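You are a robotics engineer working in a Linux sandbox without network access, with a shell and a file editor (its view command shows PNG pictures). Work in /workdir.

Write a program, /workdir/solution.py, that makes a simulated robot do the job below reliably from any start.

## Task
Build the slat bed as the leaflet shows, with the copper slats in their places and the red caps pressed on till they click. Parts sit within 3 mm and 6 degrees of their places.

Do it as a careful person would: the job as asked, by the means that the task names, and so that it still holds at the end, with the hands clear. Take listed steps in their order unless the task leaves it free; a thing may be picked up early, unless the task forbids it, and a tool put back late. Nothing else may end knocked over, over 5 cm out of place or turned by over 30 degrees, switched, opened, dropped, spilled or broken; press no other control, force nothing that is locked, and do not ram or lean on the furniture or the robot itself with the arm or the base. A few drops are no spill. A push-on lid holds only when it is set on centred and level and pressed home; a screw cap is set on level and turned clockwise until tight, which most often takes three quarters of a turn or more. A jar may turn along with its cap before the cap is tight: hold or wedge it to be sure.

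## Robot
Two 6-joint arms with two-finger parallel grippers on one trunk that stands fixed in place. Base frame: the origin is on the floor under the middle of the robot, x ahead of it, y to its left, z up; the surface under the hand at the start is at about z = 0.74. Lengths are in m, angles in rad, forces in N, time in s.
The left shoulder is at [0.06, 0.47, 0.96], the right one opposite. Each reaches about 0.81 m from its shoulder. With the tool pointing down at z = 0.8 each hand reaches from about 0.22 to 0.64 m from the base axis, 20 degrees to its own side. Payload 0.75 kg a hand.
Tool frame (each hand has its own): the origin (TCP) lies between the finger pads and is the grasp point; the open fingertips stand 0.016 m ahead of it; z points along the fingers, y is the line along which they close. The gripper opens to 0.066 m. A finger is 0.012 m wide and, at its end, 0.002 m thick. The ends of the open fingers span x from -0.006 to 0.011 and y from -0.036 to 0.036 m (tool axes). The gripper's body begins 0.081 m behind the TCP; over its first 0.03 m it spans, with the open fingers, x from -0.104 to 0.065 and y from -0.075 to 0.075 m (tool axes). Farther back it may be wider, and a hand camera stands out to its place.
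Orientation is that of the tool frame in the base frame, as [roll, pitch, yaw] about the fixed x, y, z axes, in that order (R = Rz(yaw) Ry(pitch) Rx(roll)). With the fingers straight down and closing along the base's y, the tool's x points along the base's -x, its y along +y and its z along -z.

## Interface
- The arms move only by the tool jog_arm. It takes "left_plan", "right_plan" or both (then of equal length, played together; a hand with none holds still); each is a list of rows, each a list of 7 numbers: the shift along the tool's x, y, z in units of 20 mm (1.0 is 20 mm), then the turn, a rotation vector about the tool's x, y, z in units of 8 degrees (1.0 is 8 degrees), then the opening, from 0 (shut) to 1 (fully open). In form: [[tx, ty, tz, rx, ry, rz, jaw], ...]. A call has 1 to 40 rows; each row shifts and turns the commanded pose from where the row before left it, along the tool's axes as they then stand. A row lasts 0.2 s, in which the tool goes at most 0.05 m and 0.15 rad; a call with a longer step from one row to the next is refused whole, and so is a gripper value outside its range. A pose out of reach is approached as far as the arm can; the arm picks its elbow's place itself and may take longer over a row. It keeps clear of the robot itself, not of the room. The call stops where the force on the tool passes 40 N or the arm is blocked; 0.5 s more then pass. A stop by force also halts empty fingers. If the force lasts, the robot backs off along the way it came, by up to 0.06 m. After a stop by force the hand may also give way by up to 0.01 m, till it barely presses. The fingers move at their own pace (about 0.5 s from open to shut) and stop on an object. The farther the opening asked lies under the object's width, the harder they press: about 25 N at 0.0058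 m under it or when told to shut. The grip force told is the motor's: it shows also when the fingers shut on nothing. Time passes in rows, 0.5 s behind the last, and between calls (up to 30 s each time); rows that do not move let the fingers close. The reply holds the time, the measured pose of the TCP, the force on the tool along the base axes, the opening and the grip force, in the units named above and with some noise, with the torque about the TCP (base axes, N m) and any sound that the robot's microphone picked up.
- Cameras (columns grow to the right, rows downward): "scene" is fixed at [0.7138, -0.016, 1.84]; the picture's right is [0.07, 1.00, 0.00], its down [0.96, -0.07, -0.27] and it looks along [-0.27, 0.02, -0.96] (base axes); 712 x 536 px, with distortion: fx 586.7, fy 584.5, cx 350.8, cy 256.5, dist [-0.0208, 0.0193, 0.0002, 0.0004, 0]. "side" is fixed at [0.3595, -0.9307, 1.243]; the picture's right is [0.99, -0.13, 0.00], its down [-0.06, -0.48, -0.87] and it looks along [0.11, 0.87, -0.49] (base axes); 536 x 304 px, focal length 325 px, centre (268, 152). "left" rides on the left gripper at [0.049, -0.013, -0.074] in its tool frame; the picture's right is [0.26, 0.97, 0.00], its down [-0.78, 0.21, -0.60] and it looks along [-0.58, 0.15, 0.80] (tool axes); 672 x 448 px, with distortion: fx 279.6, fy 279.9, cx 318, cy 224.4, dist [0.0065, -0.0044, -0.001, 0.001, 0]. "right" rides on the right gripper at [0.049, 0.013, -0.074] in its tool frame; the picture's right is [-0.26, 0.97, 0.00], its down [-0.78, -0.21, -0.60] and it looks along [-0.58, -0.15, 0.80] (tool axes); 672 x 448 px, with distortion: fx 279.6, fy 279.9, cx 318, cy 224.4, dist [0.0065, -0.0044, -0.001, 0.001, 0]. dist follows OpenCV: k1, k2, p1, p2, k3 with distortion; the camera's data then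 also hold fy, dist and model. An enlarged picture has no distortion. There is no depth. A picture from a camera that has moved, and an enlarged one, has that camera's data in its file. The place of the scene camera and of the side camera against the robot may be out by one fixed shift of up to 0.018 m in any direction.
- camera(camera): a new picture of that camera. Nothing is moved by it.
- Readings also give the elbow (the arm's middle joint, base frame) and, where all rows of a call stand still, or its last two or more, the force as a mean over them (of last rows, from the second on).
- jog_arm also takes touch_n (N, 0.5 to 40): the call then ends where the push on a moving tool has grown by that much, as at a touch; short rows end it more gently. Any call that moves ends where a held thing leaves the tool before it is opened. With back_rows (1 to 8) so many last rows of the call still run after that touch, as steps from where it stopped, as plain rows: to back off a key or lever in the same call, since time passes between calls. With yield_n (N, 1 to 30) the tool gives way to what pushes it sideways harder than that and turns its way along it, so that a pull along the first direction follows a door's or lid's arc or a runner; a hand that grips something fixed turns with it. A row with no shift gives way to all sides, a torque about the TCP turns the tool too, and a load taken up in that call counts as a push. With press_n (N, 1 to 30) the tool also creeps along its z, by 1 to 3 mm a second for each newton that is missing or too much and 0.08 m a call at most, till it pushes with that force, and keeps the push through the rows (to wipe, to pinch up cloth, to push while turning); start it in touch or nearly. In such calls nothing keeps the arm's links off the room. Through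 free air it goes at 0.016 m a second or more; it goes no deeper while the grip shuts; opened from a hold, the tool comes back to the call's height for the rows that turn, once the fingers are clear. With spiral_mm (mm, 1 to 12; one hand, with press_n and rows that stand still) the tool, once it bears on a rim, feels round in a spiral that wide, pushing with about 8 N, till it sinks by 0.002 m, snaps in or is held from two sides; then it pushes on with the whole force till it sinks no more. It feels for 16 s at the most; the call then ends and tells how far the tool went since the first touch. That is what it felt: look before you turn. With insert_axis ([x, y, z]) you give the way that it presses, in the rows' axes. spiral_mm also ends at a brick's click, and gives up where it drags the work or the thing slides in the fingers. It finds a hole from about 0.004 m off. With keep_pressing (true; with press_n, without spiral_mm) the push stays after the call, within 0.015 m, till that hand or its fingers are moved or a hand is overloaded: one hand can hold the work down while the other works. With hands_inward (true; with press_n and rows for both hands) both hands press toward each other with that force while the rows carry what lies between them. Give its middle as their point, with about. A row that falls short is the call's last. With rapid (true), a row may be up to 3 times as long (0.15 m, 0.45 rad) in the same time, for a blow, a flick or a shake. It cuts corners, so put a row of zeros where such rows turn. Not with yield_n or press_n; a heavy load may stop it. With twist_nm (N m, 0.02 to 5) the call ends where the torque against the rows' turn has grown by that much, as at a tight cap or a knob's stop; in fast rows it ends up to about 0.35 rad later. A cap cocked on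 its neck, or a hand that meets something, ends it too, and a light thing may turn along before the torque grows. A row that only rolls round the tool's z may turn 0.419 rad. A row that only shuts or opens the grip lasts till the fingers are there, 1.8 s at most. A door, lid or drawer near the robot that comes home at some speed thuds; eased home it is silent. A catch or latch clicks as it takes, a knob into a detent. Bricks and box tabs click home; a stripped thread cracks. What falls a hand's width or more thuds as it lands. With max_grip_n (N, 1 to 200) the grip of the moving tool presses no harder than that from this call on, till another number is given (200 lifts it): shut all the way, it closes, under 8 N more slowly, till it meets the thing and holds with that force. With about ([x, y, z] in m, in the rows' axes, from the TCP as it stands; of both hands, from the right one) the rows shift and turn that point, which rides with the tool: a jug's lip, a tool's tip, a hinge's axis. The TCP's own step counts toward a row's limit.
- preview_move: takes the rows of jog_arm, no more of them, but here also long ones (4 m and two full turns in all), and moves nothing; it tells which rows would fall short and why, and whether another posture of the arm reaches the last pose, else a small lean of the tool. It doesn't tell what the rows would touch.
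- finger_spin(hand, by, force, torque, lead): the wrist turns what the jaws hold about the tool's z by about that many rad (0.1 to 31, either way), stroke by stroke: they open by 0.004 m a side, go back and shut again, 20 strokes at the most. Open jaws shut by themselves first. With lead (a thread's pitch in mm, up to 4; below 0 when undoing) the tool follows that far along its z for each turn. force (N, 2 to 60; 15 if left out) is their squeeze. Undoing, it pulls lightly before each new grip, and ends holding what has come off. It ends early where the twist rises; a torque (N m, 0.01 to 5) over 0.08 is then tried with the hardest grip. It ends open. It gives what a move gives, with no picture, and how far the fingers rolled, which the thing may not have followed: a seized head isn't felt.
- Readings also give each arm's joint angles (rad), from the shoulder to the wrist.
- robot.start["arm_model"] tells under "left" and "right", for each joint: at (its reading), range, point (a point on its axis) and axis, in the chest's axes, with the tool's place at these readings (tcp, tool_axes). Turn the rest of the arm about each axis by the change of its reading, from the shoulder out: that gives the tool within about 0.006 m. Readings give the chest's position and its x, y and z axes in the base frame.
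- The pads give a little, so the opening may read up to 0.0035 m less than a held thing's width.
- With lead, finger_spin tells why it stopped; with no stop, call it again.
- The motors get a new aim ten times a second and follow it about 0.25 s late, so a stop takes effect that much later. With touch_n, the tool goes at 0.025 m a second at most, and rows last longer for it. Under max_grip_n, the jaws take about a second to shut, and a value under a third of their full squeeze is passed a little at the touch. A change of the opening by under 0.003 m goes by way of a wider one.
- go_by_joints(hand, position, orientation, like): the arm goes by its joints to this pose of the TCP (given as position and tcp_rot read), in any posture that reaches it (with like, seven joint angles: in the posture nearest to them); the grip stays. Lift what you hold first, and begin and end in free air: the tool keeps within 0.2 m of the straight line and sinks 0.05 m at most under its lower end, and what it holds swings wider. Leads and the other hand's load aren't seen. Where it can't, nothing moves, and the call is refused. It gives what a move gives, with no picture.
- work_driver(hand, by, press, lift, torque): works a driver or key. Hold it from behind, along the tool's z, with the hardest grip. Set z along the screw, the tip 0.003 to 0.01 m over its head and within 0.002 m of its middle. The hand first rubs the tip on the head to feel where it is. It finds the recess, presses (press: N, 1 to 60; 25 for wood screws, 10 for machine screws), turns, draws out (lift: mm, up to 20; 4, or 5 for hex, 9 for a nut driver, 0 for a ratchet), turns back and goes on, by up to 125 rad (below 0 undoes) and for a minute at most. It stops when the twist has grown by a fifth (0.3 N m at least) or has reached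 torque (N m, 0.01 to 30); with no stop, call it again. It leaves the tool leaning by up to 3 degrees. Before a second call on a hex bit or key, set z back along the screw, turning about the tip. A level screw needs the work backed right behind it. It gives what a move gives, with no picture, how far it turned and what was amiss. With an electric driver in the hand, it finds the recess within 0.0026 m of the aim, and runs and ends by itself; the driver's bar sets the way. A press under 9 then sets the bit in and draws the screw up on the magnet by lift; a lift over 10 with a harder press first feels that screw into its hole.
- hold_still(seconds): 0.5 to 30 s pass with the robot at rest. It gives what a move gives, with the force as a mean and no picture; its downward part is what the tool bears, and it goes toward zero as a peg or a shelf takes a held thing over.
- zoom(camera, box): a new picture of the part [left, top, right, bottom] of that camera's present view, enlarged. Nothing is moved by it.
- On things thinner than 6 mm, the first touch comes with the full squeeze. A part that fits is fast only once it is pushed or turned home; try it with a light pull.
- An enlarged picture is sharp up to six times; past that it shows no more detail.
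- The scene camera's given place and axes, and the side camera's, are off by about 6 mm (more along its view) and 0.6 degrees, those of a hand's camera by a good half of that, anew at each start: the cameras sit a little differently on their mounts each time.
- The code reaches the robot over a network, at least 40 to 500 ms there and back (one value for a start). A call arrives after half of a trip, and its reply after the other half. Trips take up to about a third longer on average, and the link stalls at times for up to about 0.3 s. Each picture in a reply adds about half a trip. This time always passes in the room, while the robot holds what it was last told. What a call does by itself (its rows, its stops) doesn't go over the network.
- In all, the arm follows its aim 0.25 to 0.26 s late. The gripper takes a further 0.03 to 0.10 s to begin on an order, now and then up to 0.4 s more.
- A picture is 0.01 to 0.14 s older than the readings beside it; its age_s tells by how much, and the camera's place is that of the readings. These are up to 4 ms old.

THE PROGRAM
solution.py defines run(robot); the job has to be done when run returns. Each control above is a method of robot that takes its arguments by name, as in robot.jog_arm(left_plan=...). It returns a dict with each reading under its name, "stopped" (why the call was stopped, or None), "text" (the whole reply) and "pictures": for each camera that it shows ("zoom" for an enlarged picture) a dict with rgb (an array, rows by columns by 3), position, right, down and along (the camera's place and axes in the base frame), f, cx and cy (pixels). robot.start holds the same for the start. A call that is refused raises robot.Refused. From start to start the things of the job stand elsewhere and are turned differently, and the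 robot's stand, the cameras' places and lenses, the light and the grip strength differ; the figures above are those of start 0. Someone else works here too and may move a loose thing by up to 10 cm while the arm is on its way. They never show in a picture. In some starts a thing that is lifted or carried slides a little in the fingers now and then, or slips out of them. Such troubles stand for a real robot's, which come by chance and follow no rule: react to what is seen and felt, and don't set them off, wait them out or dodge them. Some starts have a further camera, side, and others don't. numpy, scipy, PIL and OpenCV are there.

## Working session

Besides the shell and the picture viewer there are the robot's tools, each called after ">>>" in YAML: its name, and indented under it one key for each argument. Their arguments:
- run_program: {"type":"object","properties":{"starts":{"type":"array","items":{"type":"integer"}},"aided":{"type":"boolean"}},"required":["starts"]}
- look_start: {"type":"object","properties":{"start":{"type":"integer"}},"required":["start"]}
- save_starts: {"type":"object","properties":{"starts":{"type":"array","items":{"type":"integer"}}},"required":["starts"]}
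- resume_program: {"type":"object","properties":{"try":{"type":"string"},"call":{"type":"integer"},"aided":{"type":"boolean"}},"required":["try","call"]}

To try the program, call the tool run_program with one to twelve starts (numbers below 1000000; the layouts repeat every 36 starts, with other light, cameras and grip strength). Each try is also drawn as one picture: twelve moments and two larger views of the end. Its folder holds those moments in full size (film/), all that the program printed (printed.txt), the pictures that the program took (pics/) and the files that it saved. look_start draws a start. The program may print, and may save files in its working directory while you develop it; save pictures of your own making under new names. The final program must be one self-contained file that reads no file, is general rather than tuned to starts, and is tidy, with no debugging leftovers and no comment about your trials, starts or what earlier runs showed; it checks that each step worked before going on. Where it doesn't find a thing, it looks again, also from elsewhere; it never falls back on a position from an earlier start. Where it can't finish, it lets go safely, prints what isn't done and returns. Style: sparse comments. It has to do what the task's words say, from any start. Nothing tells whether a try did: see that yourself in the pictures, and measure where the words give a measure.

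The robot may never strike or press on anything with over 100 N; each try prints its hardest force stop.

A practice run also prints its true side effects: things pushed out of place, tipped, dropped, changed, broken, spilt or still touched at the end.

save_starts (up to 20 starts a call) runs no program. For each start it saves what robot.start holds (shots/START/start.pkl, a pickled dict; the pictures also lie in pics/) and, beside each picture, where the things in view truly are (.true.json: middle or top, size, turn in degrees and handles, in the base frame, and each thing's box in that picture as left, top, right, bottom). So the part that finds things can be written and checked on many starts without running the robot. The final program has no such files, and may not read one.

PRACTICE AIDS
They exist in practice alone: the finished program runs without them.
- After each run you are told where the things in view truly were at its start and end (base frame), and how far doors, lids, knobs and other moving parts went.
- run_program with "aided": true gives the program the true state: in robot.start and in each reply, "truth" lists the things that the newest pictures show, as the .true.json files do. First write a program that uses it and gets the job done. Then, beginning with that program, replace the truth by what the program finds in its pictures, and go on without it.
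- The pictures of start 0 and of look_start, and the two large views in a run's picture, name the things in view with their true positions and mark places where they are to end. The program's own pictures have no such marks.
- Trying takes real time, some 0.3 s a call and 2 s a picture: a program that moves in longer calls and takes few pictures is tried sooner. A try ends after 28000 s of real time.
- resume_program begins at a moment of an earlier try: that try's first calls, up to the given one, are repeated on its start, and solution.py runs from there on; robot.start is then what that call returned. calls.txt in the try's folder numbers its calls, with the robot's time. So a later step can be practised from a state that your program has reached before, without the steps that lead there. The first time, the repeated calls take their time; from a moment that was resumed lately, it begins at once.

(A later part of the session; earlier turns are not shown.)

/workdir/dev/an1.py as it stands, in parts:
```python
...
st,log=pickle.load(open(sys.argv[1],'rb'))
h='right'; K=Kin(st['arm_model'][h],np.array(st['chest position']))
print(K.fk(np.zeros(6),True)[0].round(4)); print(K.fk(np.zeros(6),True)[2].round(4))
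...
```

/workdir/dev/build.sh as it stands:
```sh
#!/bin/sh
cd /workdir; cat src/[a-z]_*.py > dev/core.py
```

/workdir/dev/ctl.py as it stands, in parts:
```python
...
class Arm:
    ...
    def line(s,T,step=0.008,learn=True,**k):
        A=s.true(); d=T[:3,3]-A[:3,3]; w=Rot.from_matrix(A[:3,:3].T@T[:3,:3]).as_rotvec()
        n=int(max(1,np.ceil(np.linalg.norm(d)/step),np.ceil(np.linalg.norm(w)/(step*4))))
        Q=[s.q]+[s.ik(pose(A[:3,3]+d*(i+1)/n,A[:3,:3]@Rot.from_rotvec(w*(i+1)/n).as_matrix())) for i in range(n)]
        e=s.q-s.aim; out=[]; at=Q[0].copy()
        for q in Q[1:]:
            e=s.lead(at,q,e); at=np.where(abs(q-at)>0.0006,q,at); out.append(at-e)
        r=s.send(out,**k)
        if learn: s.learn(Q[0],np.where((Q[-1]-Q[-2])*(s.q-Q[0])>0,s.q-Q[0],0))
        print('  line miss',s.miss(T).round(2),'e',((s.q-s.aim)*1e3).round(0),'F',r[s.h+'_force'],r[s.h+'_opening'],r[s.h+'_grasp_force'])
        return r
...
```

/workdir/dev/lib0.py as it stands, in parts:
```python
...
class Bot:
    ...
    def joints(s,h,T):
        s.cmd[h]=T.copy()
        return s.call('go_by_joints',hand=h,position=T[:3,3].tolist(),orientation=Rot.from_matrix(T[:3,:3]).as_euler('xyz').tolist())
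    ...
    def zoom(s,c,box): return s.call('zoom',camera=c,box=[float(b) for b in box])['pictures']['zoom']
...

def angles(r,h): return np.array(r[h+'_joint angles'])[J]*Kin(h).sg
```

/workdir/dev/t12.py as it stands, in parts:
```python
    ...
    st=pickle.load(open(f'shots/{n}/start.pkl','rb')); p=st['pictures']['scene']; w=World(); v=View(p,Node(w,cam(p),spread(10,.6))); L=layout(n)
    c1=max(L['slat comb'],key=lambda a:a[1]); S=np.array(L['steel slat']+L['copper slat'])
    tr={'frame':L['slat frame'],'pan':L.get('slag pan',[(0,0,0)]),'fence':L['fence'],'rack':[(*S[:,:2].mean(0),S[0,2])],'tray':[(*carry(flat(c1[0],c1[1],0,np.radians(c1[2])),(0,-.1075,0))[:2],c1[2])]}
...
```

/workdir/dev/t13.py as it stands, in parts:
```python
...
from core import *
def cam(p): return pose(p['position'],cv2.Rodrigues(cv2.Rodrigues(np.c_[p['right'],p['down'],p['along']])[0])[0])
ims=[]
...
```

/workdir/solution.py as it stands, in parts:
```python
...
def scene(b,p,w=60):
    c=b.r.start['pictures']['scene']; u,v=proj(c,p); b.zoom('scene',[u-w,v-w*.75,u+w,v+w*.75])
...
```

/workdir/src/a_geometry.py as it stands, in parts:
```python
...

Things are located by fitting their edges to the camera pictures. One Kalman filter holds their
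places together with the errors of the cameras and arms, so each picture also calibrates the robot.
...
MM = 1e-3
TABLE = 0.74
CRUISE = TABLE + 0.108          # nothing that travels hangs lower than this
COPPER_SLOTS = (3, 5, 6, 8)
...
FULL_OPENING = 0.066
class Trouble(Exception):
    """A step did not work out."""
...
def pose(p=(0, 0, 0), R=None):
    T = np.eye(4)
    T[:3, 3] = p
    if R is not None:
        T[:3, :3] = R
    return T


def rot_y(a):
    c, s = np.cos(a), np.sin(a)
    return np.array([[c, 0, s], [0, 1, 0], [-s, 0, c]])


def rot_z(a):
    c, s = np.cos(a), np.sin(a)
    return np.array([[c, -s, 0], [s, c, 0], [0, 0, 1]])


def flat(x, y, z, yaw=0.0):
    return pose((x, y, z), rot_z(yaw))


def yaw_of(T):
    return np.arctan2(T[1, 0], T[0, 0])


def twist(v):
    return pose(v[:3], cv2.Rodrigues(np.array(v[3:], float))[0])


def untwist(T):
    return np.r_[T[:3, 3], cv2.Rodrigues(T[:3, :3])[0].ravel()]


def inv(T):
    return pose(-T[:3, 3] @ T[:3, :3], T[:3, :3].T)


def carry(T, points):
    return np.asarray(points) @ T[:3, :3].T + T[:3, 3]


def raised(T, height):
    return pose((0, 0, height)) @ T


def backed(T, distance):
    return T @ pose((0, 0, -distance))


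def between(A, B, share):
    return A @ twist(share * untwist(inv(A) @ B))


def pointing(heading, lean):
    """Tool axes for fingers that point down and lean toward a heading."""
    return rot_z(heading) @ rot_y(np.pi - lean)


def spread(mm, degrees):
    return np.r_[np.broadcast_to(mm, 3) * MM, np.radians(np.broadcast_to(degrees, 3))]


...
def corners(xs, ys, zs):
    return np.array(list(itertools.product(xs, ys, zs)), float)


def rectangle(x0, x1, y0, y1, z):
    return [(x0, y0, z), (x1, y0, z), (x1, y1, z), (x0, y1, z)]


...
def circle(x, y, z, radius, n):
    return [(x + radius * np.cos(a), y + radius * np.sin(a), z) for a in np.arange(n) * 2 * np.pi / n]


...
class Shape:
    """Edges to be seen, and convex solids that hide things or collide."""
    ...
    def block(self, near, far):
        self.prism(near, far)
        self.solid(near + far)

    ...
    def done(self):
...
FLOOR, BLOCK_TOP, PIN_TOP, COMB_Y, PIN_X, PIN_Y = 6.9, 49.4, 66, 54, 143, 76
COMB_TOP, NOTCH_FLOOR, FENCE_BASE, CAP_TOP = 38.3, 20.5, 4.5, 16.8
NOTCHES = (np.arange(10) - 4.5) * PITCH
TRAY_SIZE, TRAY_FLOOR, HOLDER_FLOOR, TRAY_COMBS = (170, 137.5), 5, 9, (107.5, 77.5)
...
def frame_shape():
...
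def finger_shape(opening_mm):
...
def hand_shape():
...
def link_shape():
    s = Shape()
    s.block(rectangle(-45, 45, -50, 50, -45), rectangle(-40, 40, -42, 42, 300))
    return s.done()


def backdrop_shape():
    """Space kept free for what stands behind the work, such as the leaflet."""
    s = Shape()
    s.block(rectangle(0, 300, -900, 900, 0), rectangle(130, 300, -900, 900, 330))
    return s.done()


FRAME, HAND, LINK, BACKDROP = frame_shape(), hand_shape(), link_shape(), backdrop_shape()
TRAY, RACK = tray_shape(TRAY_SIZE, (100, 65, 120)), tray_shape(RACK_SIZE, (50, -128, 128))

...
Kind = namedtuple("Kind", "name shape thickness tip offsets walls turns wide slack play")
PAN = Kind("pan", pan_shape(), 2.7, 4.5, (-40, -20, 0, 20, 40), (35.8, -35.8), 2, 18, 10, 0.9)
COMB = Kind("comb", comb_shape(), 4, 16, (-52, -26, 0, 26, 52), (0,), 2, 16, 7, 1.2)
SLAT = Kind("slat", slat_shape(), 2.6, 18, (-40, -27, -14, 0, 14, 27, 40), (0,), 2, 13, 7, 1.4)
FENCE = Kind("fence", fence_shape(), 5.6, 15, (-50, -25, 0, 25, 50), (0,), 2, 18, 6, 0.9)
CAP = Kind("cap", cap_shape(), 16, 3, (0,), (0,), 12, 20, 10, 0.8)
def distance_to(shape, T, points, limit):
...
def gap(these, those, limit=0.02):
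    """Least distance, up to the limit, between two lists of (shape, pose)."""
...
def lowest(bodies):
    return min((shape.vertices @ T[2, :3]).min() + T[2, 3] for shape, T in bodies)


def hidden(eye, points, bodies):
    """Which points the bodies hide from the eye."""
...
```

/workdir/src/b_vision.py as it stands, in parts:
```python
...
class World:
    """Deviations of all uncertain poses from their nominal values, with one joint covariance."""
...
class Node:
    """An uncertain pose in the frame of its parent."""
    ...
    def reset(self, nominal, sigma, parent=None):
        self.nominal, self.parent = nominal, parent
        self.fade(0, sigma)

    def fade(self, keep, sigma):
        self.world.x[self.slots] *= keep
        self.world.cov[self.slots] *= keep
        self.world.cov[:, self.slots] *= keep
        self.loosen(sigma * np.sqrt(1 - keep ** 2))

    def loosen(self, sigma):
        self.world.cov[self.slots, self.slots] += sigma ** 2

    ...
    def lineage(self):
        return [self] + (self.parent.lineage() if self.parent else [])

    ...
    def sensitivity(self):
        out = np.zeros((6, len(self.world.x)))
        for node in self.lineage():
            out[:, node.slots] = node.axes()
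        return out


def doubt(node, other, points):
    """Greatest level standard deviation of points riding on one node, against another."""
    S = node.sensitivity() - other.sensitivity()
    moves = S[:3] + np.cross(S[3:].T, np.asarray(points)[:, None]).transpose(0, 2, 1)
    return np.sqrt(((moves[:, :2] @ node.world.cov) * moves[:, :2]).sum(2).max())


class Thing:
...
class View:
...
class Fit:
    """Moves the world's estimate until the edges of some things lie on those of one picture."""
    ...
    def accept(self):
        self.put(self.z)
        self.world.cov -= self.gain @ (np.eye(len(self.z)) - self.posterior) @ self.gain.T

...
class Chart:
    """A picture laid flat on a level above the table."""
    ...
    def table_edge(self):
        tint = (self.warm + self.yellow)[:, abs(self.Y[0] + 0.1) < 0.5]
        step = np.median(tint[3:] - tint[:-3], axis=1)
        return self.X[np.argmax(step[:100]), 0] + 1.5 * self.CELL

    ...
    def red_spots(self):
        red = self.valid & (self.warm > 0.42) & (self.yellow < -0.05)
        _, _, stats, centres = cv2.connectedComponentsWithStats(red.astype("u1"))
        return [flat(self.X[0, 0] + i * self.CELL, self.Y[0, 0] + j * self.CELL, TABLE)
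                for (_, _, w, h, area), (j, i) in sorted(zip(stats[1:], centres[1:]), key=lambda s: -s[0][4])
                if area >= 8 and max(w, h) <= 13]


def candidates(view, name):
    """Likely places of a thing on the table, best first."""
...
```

```bash
cd /workdir/src; python - <<'E'
s=open('b_vision.py').read()
s=s.replace("red = self.valid & (self.warm > 0.42) & (self.yellow < -0.05)","red = self.valid & (self.warm > 0.15) & (self.yellow < -0.05) & (self.warm - self.yellow > 0.38)")
s=s.replace("if area >= 8 and max(w, h) <= 13]","if area >= 7 and max(w, h) <= 14]")
open('b_vision.py','w').write(s)
E
cat > c_arm.py <<'E'


# ---------------------------------------------------------------- arms

UPPER_ARM, ELBOW_SET, FOREARM, WRIST_TO_TOOL = 0.3, 0.0596, 0.3, 0.1997
JOINT_LOW = np.array([-2.9, -1.2, 0.42, -2.2, 0.22, -2.95])
JOINT_HIGH = np.array([2.9, 1.195, 2.75, 2.2, 2.1, 2.95])
FLEX = spread(0.6, 0.15)        # what the model of an arm leaves unexplained in any one posture
PAD = np.array([3, 0, 10]) * MM


def links(q):
    """Poses of upper arm, forearm and tool, from the shoulder."""
    upper = rot_z(q[0]) @ rot_y(q[1])
    fore = upper @ rot_y(q[2])
    tool = fore @ rot_z(q[3]) @ rot_y(q[4]) @ rot_z(q[5])
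    elbow = upper @ (ELBOW_SET, 0, UPPER_ARM)
    return pose(R=upper), pose(elbow, fore), pose(elbow + FOREARM * fore[:, 2] + WRIST_TO_TOOL * tool[:, 2], tool)


def posture(T):
    """Joint angles, elbow up, for a tool pose given from the shoulder; None out of reach."""
    x, y, z = T[:3, 3] - WRIST_TO_TOOL * T[:3, 2]
    upper, kink = np.hypot(ELBOW_SET, UPPER_ARM), np.arctan2(ELBOW_SET, UPPER_ARM)
    cosine = (x * x + y * y + z * z - upper ** 2 - FOREARM ** 2) / (2 * upper * FOREARM)
    if abs(cosine) > 1:
        return None
    bend, waist = np.arccos(cosine), np.arctan2(y, x)
    lift = np.arctan2(np.hypot(x, y), z) - np.arctan2(FOREARM * np.sin(bend), upper + FOREARM * cosine) - kink
    M = (rot_z(waist) @ rot_y(lift + bend + kink)).T @ T[:3, :3]
    return np.array([waist, lift, bend + kink, np.arctan2(M[1, 2], M[0, 2]), np.arccos(np.clip(M[2, 2], -1, 1)),
                     np.arctan2(M[2, 1], -M[2, 0])])


def trail(q):
    """How far the joints end from their aims when they came upward (first row) or downward in angle."""
    load = np.sin(q[1] + 0.2)
    return MM * np.array([[-2.7, 1 + 5 * load, 2, -2.6, -2.5, -2.5],
                          [2.7, 17 + 25 * load, 16, 2.6, 4, 2.5]])


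def eased(steps):
    return (1 - np.cos(np.pi * np.arange(1, steps + 1) / steps)) / 2


class Joints(Node):
    """The chain from shoulder to tool; its deviations are the errors of the joint readings."""
    q = np.zeros(6)

    @property
    def error(self):
        return self.world.x[self.slots]

    @property
    def local(self):
        return links(self.q + self.error)[2]

    def axes(self):
        q, base = self.q + self.error, self.parent.T
        upper, fore, tool = (base @ T for T in links(q))
        spins = np.array([base[:3, 2], upper[:3, 1], fore[:3, 1], fore[:3, 2],
                          fore[:3, :3] @ rot_z(q[3])[:, 1], tool[:3, 2]])
        pivots = [base[:3, 3]] * 2 + [fore[:3, 3]] + [tool[:3, 3] - WRIST_TO_TOOL * tool[:3, 2]] * 3
        return np.vstack([np.cross(pivots, spins).T, spins.T])


def camera_pose(picture):
    u, _, vt = np.linalg.svd(np.c_[picture["right"], picture["down"], picture["along"]])
    return pose(picture["position"], u @ vt)


class Arm:
    def __init__(self, world, start, side):
        self.side, self.outward = side, 1 if side == "left" else -1
        self.signs = np.array([-1, 1, 1, -1, 1, -1]) if side == "left" else np.ones(6)
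        self.shoulder = np.add(start["chest position"], start["arm_model"][side]["point"][1])
        self.base = Node(world, pose(self.shoulder), spread(6, 0.8))
        self.joints = Joints(world, pose(), np.array([15, 20, 20, 40, 50, 50]) * MM, self.base)
        self.tool = Node(world, pose(), FLEX, self.joints)
        self.pads = Node(world, pose(PAD), spread(0, 0), self.tool)
        self.joints.q = self.aim = self.angles(start)
        mount = inv(pose(self.shoulder) @ links(self.q)[2]) @ camera_pose(start["pictures"][side])
        self.camera = Node(world, mount, spread(3, 0.45), self.tool)
        self.rest = np.array([1.45 * self.outward, -0.2, 1.85, 0, 1.4, 0])
        self.opening = self.asked = FULL_OPENING
        self.held = None
        self.bias, self.way = np.zeros((2, 6)), np.zeros(6)

    @property
    def q(self):
        return self.joints.q

    @property
    def T(self):
        return self.tool.T

    def angles(self, reply):
        return np.delete(reply[self.side + "_joint angles"], 2) * self.signs

    def update(self, reply):
        q = self.angles(reply)
        self.tool.fade(np.exp(-np.linalg.norm(q - self.q) / 0.5), FLEX)
        self.joints.q, self.opening = q, reply[self.side + "_opening"]

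    def solve(self, T, spare=0.0):
        q = posture(inv(self.base.T) @ T @ inv(self.tool.local))
        if q is not None:
            q = q - self.joints.error
            if (q > JOINT_LOW + spare).all() and (q < JOINT_HIGH - spare).all():
                return q
        return None

    def need(self, T):
        q = self.solve(T, -0.02)
        if q is None:
            raise Trouble(f"the {self.side} hand cannot reach {T[:3, 3].round(3)}")
        return q

    def bodies(self, q=None, opening=None, loaded=True):
        base = self.base.T
        upper, fore, tool = (base @ T for T in links((self.q if q is None else q) + self.joints.error))
        tool = tool @ self.tool.local
        out = gripper(tool, self.opening if opening is None else opening) + [(LINK, fore), (LINK, upper)]
        if self.held and loaded:
            out.append((self.held.shape, tool @ inv(self.T) @ self.held.T))
        return out

    def line(self, *poses, start=None):
        """Postures along straight lines from the tool's pose through these."""
        out = []
        for A, B in zip([self.T if start is None else start, *poses], poses):
            move = untwist(inv(A) @ B)
            length = max(np.linalg.norm(move[:3]), np.linalg.norm(move[3:]) / 5)
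            out += [self.need(A @ twist(share * move)) for share in eased(1 + int(np.sqrt(length / 0.002)))]
        return out

    def swing(self, first, last):
        """Postures from one to another, the arm tipped up where anything would hang too low."""
        steps = 2 + int(np.abs((last - first) * (1.8, 1.8, 1.2, 1, 1, 1)).max() / 0.1)
        floor = min(CRUISE, *(lowest(self.bodies(q)) for q in (first, last)))
        out = []
        for share in eased(steps):
            q = first + share * (last - first)
            for _ in range(3):
                bodies = self.bodies(q)
                short = floor - lowest(bodies)
                if short > MM:
                    q = q - (0, short / max(0.3, np.linalg.norm(bodies[0][1][:2, 3] - self.shoulder[:2])), 0, 0, 0, 0)
            out.append(q)
        return out

    def lead(self, postures):
        """Aims that lead each joint by as much as friction and weight make it trail."""
        at, lag, self.way, out = self.q, self.q - self.aim, np.zeros(6), []
        for q in postures:
            way = np.sign(q - at) * (abs(q - at) > 0.0006)
            lag = np.where(way != 0, np.where(way > 0, *(trail(q) + self.bias)), lag)
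            at, self.way = np.where(way != 0, q, at), np.where(way != 0, way, self.way)
            out.append(at - lag)
        return out

    def learn(self, goal):
        for bias, way in zip(self.bias, (1, -1)):
            bias[:] = np.clip(bias + 0.6 * (self.way == way) * (self.q - goal), -0.012, 0.012)

    def rows(self, aims):
        """Steps of jog_arm, without the jaw, through the aims."""
        out = []
        for aim in aims:
            for count in itertools.count(1):
                poses = [links(self.aim + (aim - self.aim) * i / count)[2] for i in range(count + 1)]
                steps = np.array([untwist(inv(A) @ B) for A, B in zip(poses, poses[1:])])
                if (np.linalg.norm(steps.reshape(-1, 2, 3), axis=2) < (0.048, 0.145)).all():
                    break
            out += (steps / np.repeat([0.02, np.radians(8)], 3)).tolist()
            self.aim = aim
        return out

    def miss(self, T, marks):
        """Level and upright distance of points that ride on the tool from where they lie at a pose."""
        error = carry(self.T, marks) - carry(T, marks)
        return np.linalg.norm(error[:, :2], axis=1).max(), abs(error[:, 2]).max()

    def viewpoints(self, target, distances, elevations, swings, rolls=(0,)):
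        """Postures from which the hand's camera looks between the fingers at the target."""
        eye = self.camera.local[:3, 3]
        sight = (0, 0, -0.005) - eye
        sight /= np.linalg.norm(sight)
        axis = np.cross(sight, (0, 0, 1))
        straighten = twist(np.r_[0, 0, 0, axis / np.linalg.norm(axis) * np.arccos(sight[2])])[:3, :3]
        bearing = np.arctan2(*(target - self.shoulder)[1::-1])
        for distance, elevation, swing, roll in itertools.product(distances, elevations, swings, rolls):
            R = pointing(bearing + np.radians(swing), np.radians(90 - elevation)) @ rot_z(np.radians(roll))
            T = pose(target - distance * R[:, 2] - R @ straighten @ eye, R @ straighten)
            q = self.solve(T, 0.08)
            if q is not None and T[0, 3] > 0.18 and lowest(self.bodies(q, FULL_OPENING)) > CRUISE + 0.015:
                yield q


def gripper(T, opening):
    return [(finger_shape(int(np.ceil(opening / MM))), T), (HAND, T)]


# ---------------------------------------------------------------- grips

LONG_WALL = Kind("wall", FRAME, 3.6, 20, (-110, -75, -40, 0, 40, 75, 110), (88.2, -88.2), 2, 18, 10, 0)
END_WALL = Kind("end", FRAME, 16, 27, (-32, 0, 32), (144, -144), 2, 18, 10, 0)
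LEANS = (-30, -20, -10, 0, 10, 20, 28, 35, 42, 48)

# grip: number among the kind's grips; at: pose of the part, turned as the grip sees it
Hold = namedtuple("Hold", "cost grip at tool q")


@functools.lru_cache(None)
def grips(kind):
    """Tool poses in the frame of a part, each with a cost."""
    out = []
    for offset, wall, lean in itertools.product(kind.offsets, kind.walls, LEANS):
        R = pointing(0, np.radians(lean))
        drop = -min(R[2] @ (x, 0, 16.5) for x in (-3, 10))
        T = pose((offset * MM - R[0] @ PAD, wall * MM, (kind.tip + drop) * MM), R)
        off_centre = (offset / 45) ** 2 if kind.shape is not FRAME else 0
        out.append((T, 0.7 * (lean / 40) ** 2 + 1.5 * (lean > 45) + off_centre))
    return out


def strain(q):
    """Cost of a posture near the ends of the arm's ranges or a straight wrist."""
    excess = np.maximum(0, [(q[1] - 1.03) / 0.2, (0.6 - q[4]) / 0.3, abs(q[3]) - 1.1, abs(q[5]) - 2.3])
    return excess @ excess


def holds(arm, kind, T):
    """The grips of a part at a pose that an arm can reach and lift from, best first."""
    out = []
    for turn in range(kind.turns):
        at = T @ flat(0, 0, 0, 2 * np.pi * turn / kind.turns)
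        for number, (grip, cost) in enumerate(grips(kind)):
            tool = at @ grip
            q = arm.solve(tool, 0.02)
            if q is not None and arm.solve(raised(tool, max(0.03, CRUISE - T[2, 3])), 0.02) is not None:
                out.append(Hold(cost + strain(q), number, at, tool, q))
    return sorted(out, key=lambda h: h.cost)


@functools.lru_cache(None)
def grips_agree(kind, first, second, turn):
    """Whether two hands have room on one part."""
    A, B = grips(kind)[first][0], flat(0, 0, 0, np.pi * turn) @ grips(kind)[second][0]
    if abs(A[0, 3] - B[0, 3]) < 0.04 or (A[0, 3] - B[0, 3]) * (A[0, 2] - B[0, 2]) >= 0:
        return False
    return all(gap(gripper(backed(A, a), 0.02), gripper(backed(B, b), 0.03), 0.015) >= 0.015
               for a, b in ((0, 0), (0, 0.04), (0.04, 0)))
E
cat > d_cell.py <<'E'


# ---------------------------------------------------------------- the robot

class Cell:
    """Moves the arms, takes pictures and keeps what is known of the table."""

    def __init__(self, robot):
        self.robot, self.world, start = robot, World(), robot.start
        self.arms = [Arm(self.world, start, side) for side in ("left", "right")]
        self.pictures = start["pictures"]
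        self.scene = Node(self.world, camera_pose(self.pictures["scene"]), spread((11, 11, 14), 0.6))
        self.lens = Node(self.world, pose(), spread(0, 0))
        self.table = Node(self.world, pose(), spread(0, 0))
        self.things, self.bounds = [], []
        self.adrift = True
        self.heard = ""

    def other(self, arm):
        return self.arms[arm is self.arms[0]]

    def bodies(self, *but):
        return [thing.body for thing in self.things if thing not in but]

    def all_bodies(self):
        return self.bodies() + [body for arm in self.arms for body in arm.bodies(loaded=False)]

    def read(self, reply):
        for arm in self.arms:
            arm.update(reply)
        self.heard = reply["text"]
        if reply["stopped"]:
            self.adrift = True
            for arm in self.arms:
                arm.aim = arm.q
            raise Trouble(reply["stopped"])

    def send(self, aims, wait=0):
        """Plays aims, given for one arm or both, after so many rows that leave time for the jaws."""
        rows = {arm: [[0] * 6] * wait + arm.rows(aims[arm]) for arm in aims}
        count = max(map(len, rows.values()))
        plans = {arm.side + "_plan": [row + [arm.asked / FULL_OPENING] for row in plan + [[0] * 6] * (count - len(plan))]
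                 for arm, plan in rows.items()}
        for i in range(0, count, 40):
            self.read(self.robot.jog_arm(**{name: plan[i:i + 40] for name, plan in plans.items()}))

    def move(self, arm, postures, opening=None):
        if opening is not None:
            arm.asked = opening
        self.send({arm: arm.lead(postures)}, wait=0 if opening is None else 2)
        if arm.held and arm.opening < arm.held.kind.thickness * MM / 3:
            raise Trouble(f"the {arm.held.name} is no longer in the hand")

    def jump(self, arm, q):
        """Goes to a posture by the joints, which also makes the commanded pose a known one."""
        T = pose(arm.shoulder) @ links(q)[2]
        angles = [np.arctan2(T[2, 1], T[2, 2]), -np.arcsin(T[2, 0]), yaw_of(T)]
        arm.aim = q
        self.read(self.robot.go_by_joints(hand=arm.side, position=T[:3, 3].tolist(), orientation=list(map(float, angles)),
                                          like=np.insert(q * arm.signs, 2, 0).tolist()))

    def crowded(self, arm, postures, room=0.02):
        others = self.other(arm).bodies()
        return any(gap(arm.bodies(q), others, room) < room for q in postures[::-2])

    def rise(self, arm):
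        """Postures that take the hand, or what it holds, up to where it can travel."""
        short = CRUISE - lowest(arm.bodies())
        if short < 3 * MM:
            return []
        back = backed(arm.T, 0 if arm.held else min(0.035, short))
        via = [back] if not arm.held and arm.solve(back) is not None else []
        top = (via or [arm.T])[0]
        return arm.line(*via, raised(top, arm.T[2, 3] + short + MM - top[2, 3]))

    def travel(self, arm, q, then=(), opening=None):
        """Goes up, over to a posture and on along straight lines; the other arm makes way."""
        up = self.rise(arm)
        path = arm.swing((up or [arm.q])[-1], q) + arm.line(*then, start=arm.bodies(q)[0][1])
        if self.crowded(arm, up + path):
            other = self.other(arm)
            if not other.held and q is not arm.rest:
                self.travel(other, other.rest)
            if self.crowded(arm, up + path, 0.008):
                raise Trouble("the arms are in each other's way")
        if up and opening is not None:
            self.move(arm, up)
            up = []
        arm.bias *= 0.5
        self.move(arm, up + path, opening)

    def park(self):
        for arm in sorted(self.arms, key=lambda a: -a.T[2, 3]):
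            if self.adrift or abs(arm.q - arm.rest).max() > 0.1:
                self.travel(arm, arm.rest, opening=None if arm.held else FULL_OPENING)
        if self.adrift:
            for arm in self.arms:
                self.jump(arm, arm.rest)
            self.adrift = False

    def approach(self, arm, T, via, marks, tolerance, opening=None):
        """Comes to a pose by way of another, again and again until the readings agree with it."""
        for _ in range(7):
            postures = arm.line(via, T)
            self.move(arm, postures, opening)
            arm.learn(postures[-1])
            level, upright = arm.miss(T, marks)
            if level < tolerance and upright < 2.5 * MM:
                return
            opening, tolerance = None, tolerance * 1.12
        raise Trouble(f"the {arm.side} hand does not settle")

    def shoot(self, arm=None, focus=None):
        """A picture by the scene camera or a hand's, enlarged around the focus points if any."""
        name = arm.side if arm else "scene"
        if arm:
            self.lens.reset(pose(), spread(0.15, 0.06), arm.camera)
        else:
            self.lens.reset(pose(), spread((0.3, 0.3, 1), 0.02), self.scene)
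        if focus is not None:
            data, local = self.pictures[name], carry(inv(self.lens.T), focus)
            size = np.array(data["rgb"].shape[1::-1])
            u = (data["cx"], data["cy"]) + data["f"] * local[:, :2] / np.maximum(local[:, 2:], 0.03)
            half = size / 2 * max(1 / 6, (np.ptp(u, axis=0) / size).max())
            if (half < 0.4 * size).all():
                middle = np.clip((u.min(0) + u.max(0)) / 2, half, size - half)
                box = np.r_[middle - half, middle + half].tolist()
                return View(self.robot.zoom(camera=name, box=box)["pictures"]["zoom"], self.lens)
        return View(self.robot.camera(camera=name)["pictures"][name], self.lens)

    def match(self, view, things):
        """Fits things to a picture, and takes the result if the first of them is really there."""
        fit = Fit(view, things, self.all_bodies)
        main = things[0]
        if fit.count[main] < 8 or fit.share[main] < 0.3:
            return False
        fit.accept()
        return True

    def around(self, thing, margin=0.02):
        return carry(thing.T, corners(*zip(thing.shape.low - margin, thing.shape.high + margin)))
E
cat > e_job.py <<'E'


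# ---------------------------------------------------------------- the job

# seat: pose in the frame; entry: height over the seat at which the part begins to go in
Step = namedtuple("Step", "name kind seat entry")
Leg = namedtuple("Leg", "arm start end")

SLAT_SEAT = FLOOR + NOTCH_FLOOR
CAP_SEAT = BLOCK_TOP + FENCE_BASE


def seat(x, y, z, yaw=0.0):
    return flat(x * MM, y * MM, z * MM, yaw)


def leaflet():
    steps = [Step("pan", PAN, seat(0, 0, FLOOR), 0)]
    steps += [Step("comb", COMB, seat(0, y, FLOOR), (BLOCK_TOP - FLOOR) * MM) for y in (COMB_Y, -COMB_Y)]
    for name, slots in (("copper slat", COPPER_SLOTS), ("steel slat", sorted(set(range(1, 11)) - set(COPPER_SLOTS)))):
        steps += [Step(name, SLAT, seat(NOTCHES[slot - 1], 0, SLAT_SEAT, np.pi / 2), (COMB_TOP - NOTCH_FLOOR) * MM)
                  for slot in slots]
    steps += [Step("fence", FENCE, seat(0, y, BLOCK_TOP), (PIN_TOP - BLOCK_TOP) * MM) for y in (PIN_Y, -PIN_Y)]
    steps += [Step("cap", CAP, seat(x, y, CAP_SEAT), (PIN_TOP - CAP_SEAT) * MM)
              for x in (PIN_X, -PIN_X) for y in (PIN_Y, -PIN_Y)]
    return steps


ROUGH = spread((5, 5, 0.3), (0.1, 0.1, 1.5))
IN_HOLDER = spread((1.2, 0.5, 0.3), (0.5, 0.1, 0.25))
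IN_PADS = spread((1.2, 0.25, 1.2), (0.4, 1.0, 0.25))
SLIP = spread((1.5, 0.05, 1.5), (0.1, 1.5, 0.05))


class Job(Cell):
    def __init__(self, robot):
        super().__init__(robot)
        self.todo = leaflet()
        self.frame = self.tray = self.rack = None
        self.edge = None

    # ------------------------------------------------------------ finding things

    def add(self, name, shape, T, sigma, kind=None, parent=None):
        self.things.append(Thing(name, shape, Node(self.world, T, sigma, parent), kind))
        return self.things[-1]

    def parts(self, name):
        return [t for t in self.things if t.name.endswith(name)]

    def grounded(self, T):
        """The pose set down on the floor of a tray or on the table."""
        on_tray = any((abs(carry(inv(t.T), T[:3, 3]))[:2] < t.shape.high[:2]).all() for t in (self.tray, self.rack) if t)
        return flat(T[0, 3], T[1, 3], TABLE + TRAY_FLOOR * MM * on_tray, yaw_of(T))

    def contents(self, holder):
        return [t for t in self.things if t.node.parent is holder.node]

    def locate(self, thing, view):
        """Tries the likely places of a thing in an overview, each with an enlarged picture."""
        group = [thing] + self.contents(thing)
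        twins = [t for t in self.parts(thing.name) if t is not thing and t.T[2, 3] > TABLE - 0.01]
        old = thing.node.nominal
        for T in sorted(candidates(view, thing.name), key=lambda T: np.linalg.norm(T[:2, 3] - old[:2, 3]) > 0.15):
            if any(distance_to(*t.body, raised(T, 0.008)[None, :3, 3], 0.02) < 0.012 for t in twins):
                continue
            if thing.kind:
                T = self.grounded(T)
                if T[0, 3] < self.edge or gap([(thing.shape, raised(T, 0.002))], self.bounds + [self.rack.body]) <= 0:
                    continue
            if thing is self.tray and (self.frame.T[:3, 3] - T[:3, 3]) @ T[:3, 1] < 0 \
                    or thing is not self.tray and old[:3, 0] @ T[:3, 0] < 0:
                T = T @ flat(0, 0, 0, np.pi)
            thing.node.reset(T, ROUGH * (1, 1, 1, 1, 1, thing.kind is not CAP))
            self.follow_scene(thing)
            if self.match(self.shoot(focus=self.around(thing, 0.03)), group):
                return True
        thing.node.reset(old, ROUGH)
        return False

    def follow_scene(self, thing):
        """A place read off the scene picture shares that camera's error."""
        eye, at = self.scene.T[:3, 3], thing.T[:3, 3]
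        S = self.scene.sensitivity()
        shift = S[:3] + np.cross(S[3:].T, at).T
        shift -= np.outer((at - eye) / (at - eye)[2], shift[2])
        G = np.eye(len(self.world.x))
        G[thing.node.slots] += np.linalg.solve(thing.node.axes(), np.vstack([shift, np.zeros((2, len(G))), S[5]])
                                               - np.outer(np.r_[np.cross((0, 0, 1), at), 0, 0, 0], S[5]))
        self.world.cov = G @ self.world.cov @ G.T

    def find(self, *things):
        self.park()
        missing = list(things)
        for _ in range(3):
            view = self.shoot()
            missing = [thing for thing in missing if not self.locate(thing, view)]
            if not missing:
                return
        raise Trouble(f"cannot find the {missing[0].name}")

    def survey(self):
        away = flat(0, 0, 0)
        for arm in self.arms:
            self.jump(arm, arm.rest)
        self.adrift = False
        self.edge = Chart(self.shoot(), 0).table_edge()
        self.frame = self.add("frame", FRAME, away, ROUGH)
        self.tray = self.add("tray", TRAY, away, ROUGH)
        self.rack = self.add("rack", RACK, away, ROUGH)
        for y in TRAY_COMBS:
            self.add("comb", COMB.shape, seat(0, y, HOLDER_FLOOR), IN_HOLDER, COMB, self.tray.node)
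        for y in NOTCHES:
            self.add("slat", SLAT.shape, seat(0, y, HOLDER_FLOOR), IN_HOLDER, SLAT, self.rack.node)
        self.find(self.frame, self.tray, self.rack)
        far = max(t.box()[:, 0].max() for t in (self.frame, self.tray, self.rack))
        self.bounds = [(BACKDROP, flat(far + 0.04, 0, TABLE))]
        self.tell_slats()
        self.find(*(self.add(kind.name, kind.shape, away, ROUGH, kind) for kind in [PAN] + [FENCE] * 2 + [CAP] * 4))

    def tell_slats(self):
        view = self.shoot(focus=self.around(self.rack))
        top = np.linspace((-0.055, 0, 0.039), (0.055, 0, 0.039), 40)

        def redness(slat):
            colour = view.colour(carry(slat.T, top))
            return np.median(colour[:, 0] - colour[:, 2])

        for rank, slat in enumerate(sorted(self.parts("slat"), key=redness, reverse=True)):
            slat.name = "copper slat" if rank < len(COPPER_SLOTS) else "steel slat"

    def calibrate(self, arm):
        """Looks at known things from the postures in which the arm is least known."""
        supply = min((self.tray, self.rack), key=lambda t: np.linalg.norm(t.T[:3, 3] - arm.shoulder))
        middle = (self.frame.T[:3, 3] + supply.T[:3, 3]) / 2
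        options = [(q, target) for target in (self.frame.T[:3, 3], middle)
                   for q in arm.viewpoints(target + (0, 0, 0.03), (0.24, 0.33), (35, 55, 80), (-60, -30, 0, 30, 60))
                   if gap(arm.bodies(q), self.bounds) > 0.015]

        def ignorance(option):
            now, arm.joints.q = arm.q, option[0]
            value = doubt(arm.tool, self.frame.node, carry(arm.T, [(0.15, 0, 0), (0, 0.15, 0), (-0.15, 0, 0)]))
            arm.joints.q = now
            return value

        seen = 0
        for _ in range(9):
            first = min(options, key=lambda o: strain(o[0]) + abs(o[0][3:]).max() / 3 + (o[1] is middle))
            q, _ = choice = max(options, key=ignorance) if seen else first
            options = [o for o in options if o is not choice]
            self.travel(arm, q)
            context = [supply] + self.contents(supply) + self.parts("fence") if seen else []
            seen += self.match(self.shoot(arm), [self.frame] + context)
            if seen == 5:
                return
        raise Trouble(f"the {arm.side} camera does not make out the frame")

    # ------------------------------------------------------------ planning

    def has_room(self, kind, hold, extra, obstacles):
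        hand = gripper(hold.tool, (kind.thickness + extra) * MM)
        return lowest(hand) > TABLE + 1.5 * MM and gap(hand[1:], obstacles, 0.008) >= 0.008 \
            and gap(hand[:1], obstacles, 0.0015) >= 0.0015

    def route(self, part, goal):
        """The legs that take a part to a pose: one, or two with a handover in the air."""
        kind, obstacles = part.kind, self.bodies(part) + self.bounds
        starts = {arm: holds(arm, kind, part.T) for arm in self.arms}
        ends = {arm: holds(arm, kind, goal) for arm in self.arms}
        verdicts = {}

        def free(first, last):
            for hold, extra in ((first, kind.wide), (last, kind.slack)):
                if id(hold) not in verdicts:
                    verdicts[id(hold)] = self.has_room(kind, hold, extra, obstacles)
                if not verdicts[id(hold)]:
                    return False
            return True

        options = [(a.cost + b.cost + 0.08 * abs(a.q - b.q).max(), arm, a, arm, b)
                   for arm in self.arms for a in starts[arm] for b in ends[arm] if a.grip == b.grip]
        if kind is not CAP:
            options += [(a.cost + b.cost + 2.5, arm, a, self.other(arm), b)
                        for arm in self.arms for a in starts[arm] for b in ends[self.other(arm)]]
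        for _, giver, first, taker, last in sorted(options, key=lambda o: o[0]):
            if giver is taker:
                if free(first, last):
                    return [Leg(giver, first, last)]
                continue
            for turn in (0, 1):
                if grips_agree(kind, first.grip, last.grip, turn) and free(first, last):
                    meeting = self.meeting(kind, giver, first, taker, last, turn)
                    if meeting:
                        return [Leg(giver, first, meeting[0]), Leg(taker, meeting[1], last)]
        return None

    def meeting(self, kind, giver, first, taker, last, turn):
        options = []
        for x, y, yaw in itertools.product((0.32, 0.39), (-0.08, 0, 0.08), np.radians(range(0, 360, 30))):
            pair = []
            for arm, hold, k in ((giver, first, 0), (taker, last, turn)):
                at = flat(x, y, CRUISE + 0.01, yaw + np.pi * k)
                tool = at @ grips(kind)[hold.grip][0]
                q = arm.solve(tool, 0.08)
                if q is None or arm.solve(backed(tool, 0.09), 0.02) is None:
                    break
                pair.append(Hold(strain(q) + 0.1 * abs(q - hold.q).max(), hold.grip, at, tool, q))
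            else:
                options.append(pair)
        for a, b in sorted(options, key=lambda pair: pair[0].cost + pair[1].cost)[:6]:
            if a.cost + b.cost < 2 and gap(giver.bodies(a.q, 0.02, False), taker.bodies(b.q, 0.03, False), 0.015) >= 0.015:
                return a, b
        return None

    def free_spots(self, keep_clear=()):
        """Places on the table or the trays where a cap can stand with room for the fingers."""
        ring = np.array(circle(0, 0, 0.003, 0.028, 12) + circle(0, 0, 0.003, 0.014, 6))
        outer = np.array(circle(0, 0, 0.03, 0.04, 16))
        span = np.vstack([self.tray.box(), self.rack.box()])
        bodies = self.bodies() + self.bounds + list(keep_clear)
        for x in np.arange(self.edge + 0.03, span[:, 0].max(), 0.02):
            for y in np.arange(span[:, 1].min(), span[:, 1].max(), 0.02):
                T = self.grounded(flat(x, y, TABLE))
                points = carry(T, np.vstack([ring, outer]))
                if all(distance_to(*body, points, 0.002) >= 0.002 for body in bodies):
                    yield T

    # ------------------------------------------------------------ taking and putting

    def neighbours(self, part):
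        holder = next((t for t in self.things if t.node is part.node.parent), None)
        if holder is None:
            return []
        near = [t for t in self.contents(holder) if t is not part and gap([t.body], [part.body], 0.04) < 0.04]
        return [holder] + near

    def grasp(self, arm, thing, kind, tool):
        """Looks at a thing from above the grip, then closes the hand on it."""
        grip = inv(thing.T) @ tool
        lookout = backed(tool, 0.075)
        if arm.solve(lookout) is None:
            lookout = raised(backed(tool, 0.03), 0.05)
        lookout = raised(lookout, max(0, CRUISE - lowest(gripper(lookout, FULL_OPENING))))
        self.travel(arm, arm.need(lookout), opening=FULL_OPENING)
        if thing.node.parent is not self.other(arm).pads:
            thing.node.loosen(spread((1, 0.5, 0.2) if thing.node.parent else (1.5, 1.5, 0.2), (0.1, 0.1, 0.3)))
        if not self.match(self.shoot(arm), [thing] + self.neighbours(thing)):
            raise Trouble(f"the {thing.name} is not where it was")
        tool = thing.T @ grip
        depth = (thing.shape.high[2] - kind.tip * MM + 0.005) / -tool[2, 2]
        self.approach(arm, backed(tool, depth), backed(tool, depth + 0.01), [PAD], 1.8 * MM,
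                      (kind.thickness + kind.wide) * MM)
        self.move(arm, arm.line(tool))
        level, upright = arm.miss(tool, [PAD])
        if level > 5 * MM or upright > 5 * MM:
            raise Trouble(f"the fingers do not get down to the {thing.name}")
        self.move(arm, [], 0)
        if not -3.5 < arm.opening / MM - kind.thickness < 2.5 or arm.opening < 0.8 * MM:
            raise Trouble(f"the fingers missed the {thing.name}")
        return grip

    def take(self, arm, part, tool):
        grip = self.grasp(arm, part, part.kind, tool)
        slide = untwist(inv(part.T @ grip) @ arm.T) * (1, 0, 1, 0, 1, 0)
        arm.pads.reset(pose(PAD), IN_PADS, arm.tool)
        part.node.reset(inv(grip @ twist(slide) @ pose(PAD)), spread(0, 0), arm.pads)
        part.seat = None
        giver = self.other(arm)
        arm.held = part
        if giver.held is part:
            giver.held = None
            self.move(giver, [], (part.kind.thickness + part.kind.wide) * MM)
            self.move(giver, giver.line(backed(giver.T, 0.08)))
        return grip

    def release(self, arm, anchor):
        part, arm.held = arm.held, None
        part.node.reset(inv(anchor.T) @ part.T, spread(1.5, (1, 0.7, 0.7)), None if anchor is self.table else anchor)
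        self.move(arm, [], (part.kind.thickness + part.kind.slack) * MM)

    def watch(self, watcher, part, normal):
        """Posts the free hand where its camera has a good side view of a part."""
        worker = self.other(watcher)
        busy, marks = worker.bodies(), carry(part.T, part.shape.skin[::max(1, len(part.shape.skin) // 40)])
        target, solid = marks.mean(0), worker.bodies(loaded=False) + self.bodies(part)

        def merit(q):
            own = watcher.bodies(q, FULL_OPENING)
            camera = own[0][1] @ watcher.camera.local
            local, sight = carry(inv(camera), marks), target - camera[:3, 3]
            seen = (abs(local[:, :2]) < local[:, 2:] * (1.0, 0.7)).all(1) & ~hidden(camera[:3, 3], marks, solid + own[:1])
            distance = np.linalg.norm(sight)
            return seen.mean() * (0.3 + abs(sight @ normal) / distance) / np.sqrt(distance)

        options = watcher.viewpoints(target, (0.27, 0.35, 0.45), (18, 28, 40), (-75, -50, -25, 0, 25, 50))
        ranked = sorted([(merit(q) - 0.3 * strain(q), q) for q in options] + [(1.35 * merit(watcher.q), None)],
                        key=lambda o: -o[0])
        for _, q in ranked:
            if q is None:
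                return self.move(watcher, [], FULL_OPENING) if watcher.asked < FULL_OPENING else None
            if gap(watcher.bodies(q, FULL_OPENING), busy + self.bounds, 0.04) >= 0.04 \
                    and not self.crowded(watcher, watcher.swing(watcher.q, q)):
                return self.travel(watcher, q, opening=FULL_OPENING)

    def inspect(self, arm, part):
        """Measures a part against the frame, with as many cameras as it takes."""
        context = [self.frame] + [t for t in self.contents(self.frame) if t.kind in (COMB, FENCE) and t is not part]
        focus, seen = self.around(part, 0.045 if part.kind is CAP else 0.025), 0
        for camera, box in ((self.other(arm), focus), (arm, None), (None, focus)):
            seen += self.match(self.shoot(camera, box), [part] + context)
            if seen > 1 and doubt(part.node, self.frame.node, part.box()) < 0.45 * MM:
                break
        if not seen:
            raise Trouble(f"lost sight of the {part.name}")

    def offset(self, part, goal):
        """Greatest distances of a part from a pose in the frame: along it, across it and in height."""
        ends = part.shape.box * (1, 1, 0)
        return abs(carry(inv(goal) @ inv(self.frame.T) @ part.T, ends) - ends).max(0)

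    def insert(self, arm, step, goal):
        part = arm.held

        def tool_at(height):
            return self.frame.T @ raised(goal, height) @ inv(part.T) @ arm.T

        hover = step.entry + 0.014
        over = tool_at(max(hover, CRUISE - (self.frame.T @ goal)[2, 3]))
        self.travel(arm, arm.need(over), [tool_at(hover)])
        self.watch(self.other(arm), part, part.T[:3, 1])
        for _ in range(4):
            arm.pads.loosen(SLIP)
            self.inspect(arm, part)
            marks = carry(inv(arm.T) @ part.T, part.shape.box * (1, 0, 0))
            self.approach(arm, tool_at(step.entry + 0.003), tool_at(step.entry + 0.011), marks, step.kind.play * MM)
            engaged = max(0, step.entry - 0.008)
            self.move(arm, arm.line(tool_at(engaged)))
            arm.pads.loosen(SLIP / 2)
            self.inspect(arm, part)
            along, across, height = self.offset(part, raised(goal, engaged))
            if height < 3.5 * MM and max(along, across) < (2.5 if step.entry else 1.3) * MM:
                break
            self.move(arm, arm.line(raised(arm.T, 0.014)))
        else:
            raise Trouble(f"the {part.name} does not go in")
        if step.entry:
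            self.move(arm, arm.line(raised(arm.T, -engaged - 1.5 * MM)))
        self.release(arm, self.frame.node)

    def set_down(self, arm, T):
        part = arm.held
        tool = T @ inv(part.T) @ arm.T
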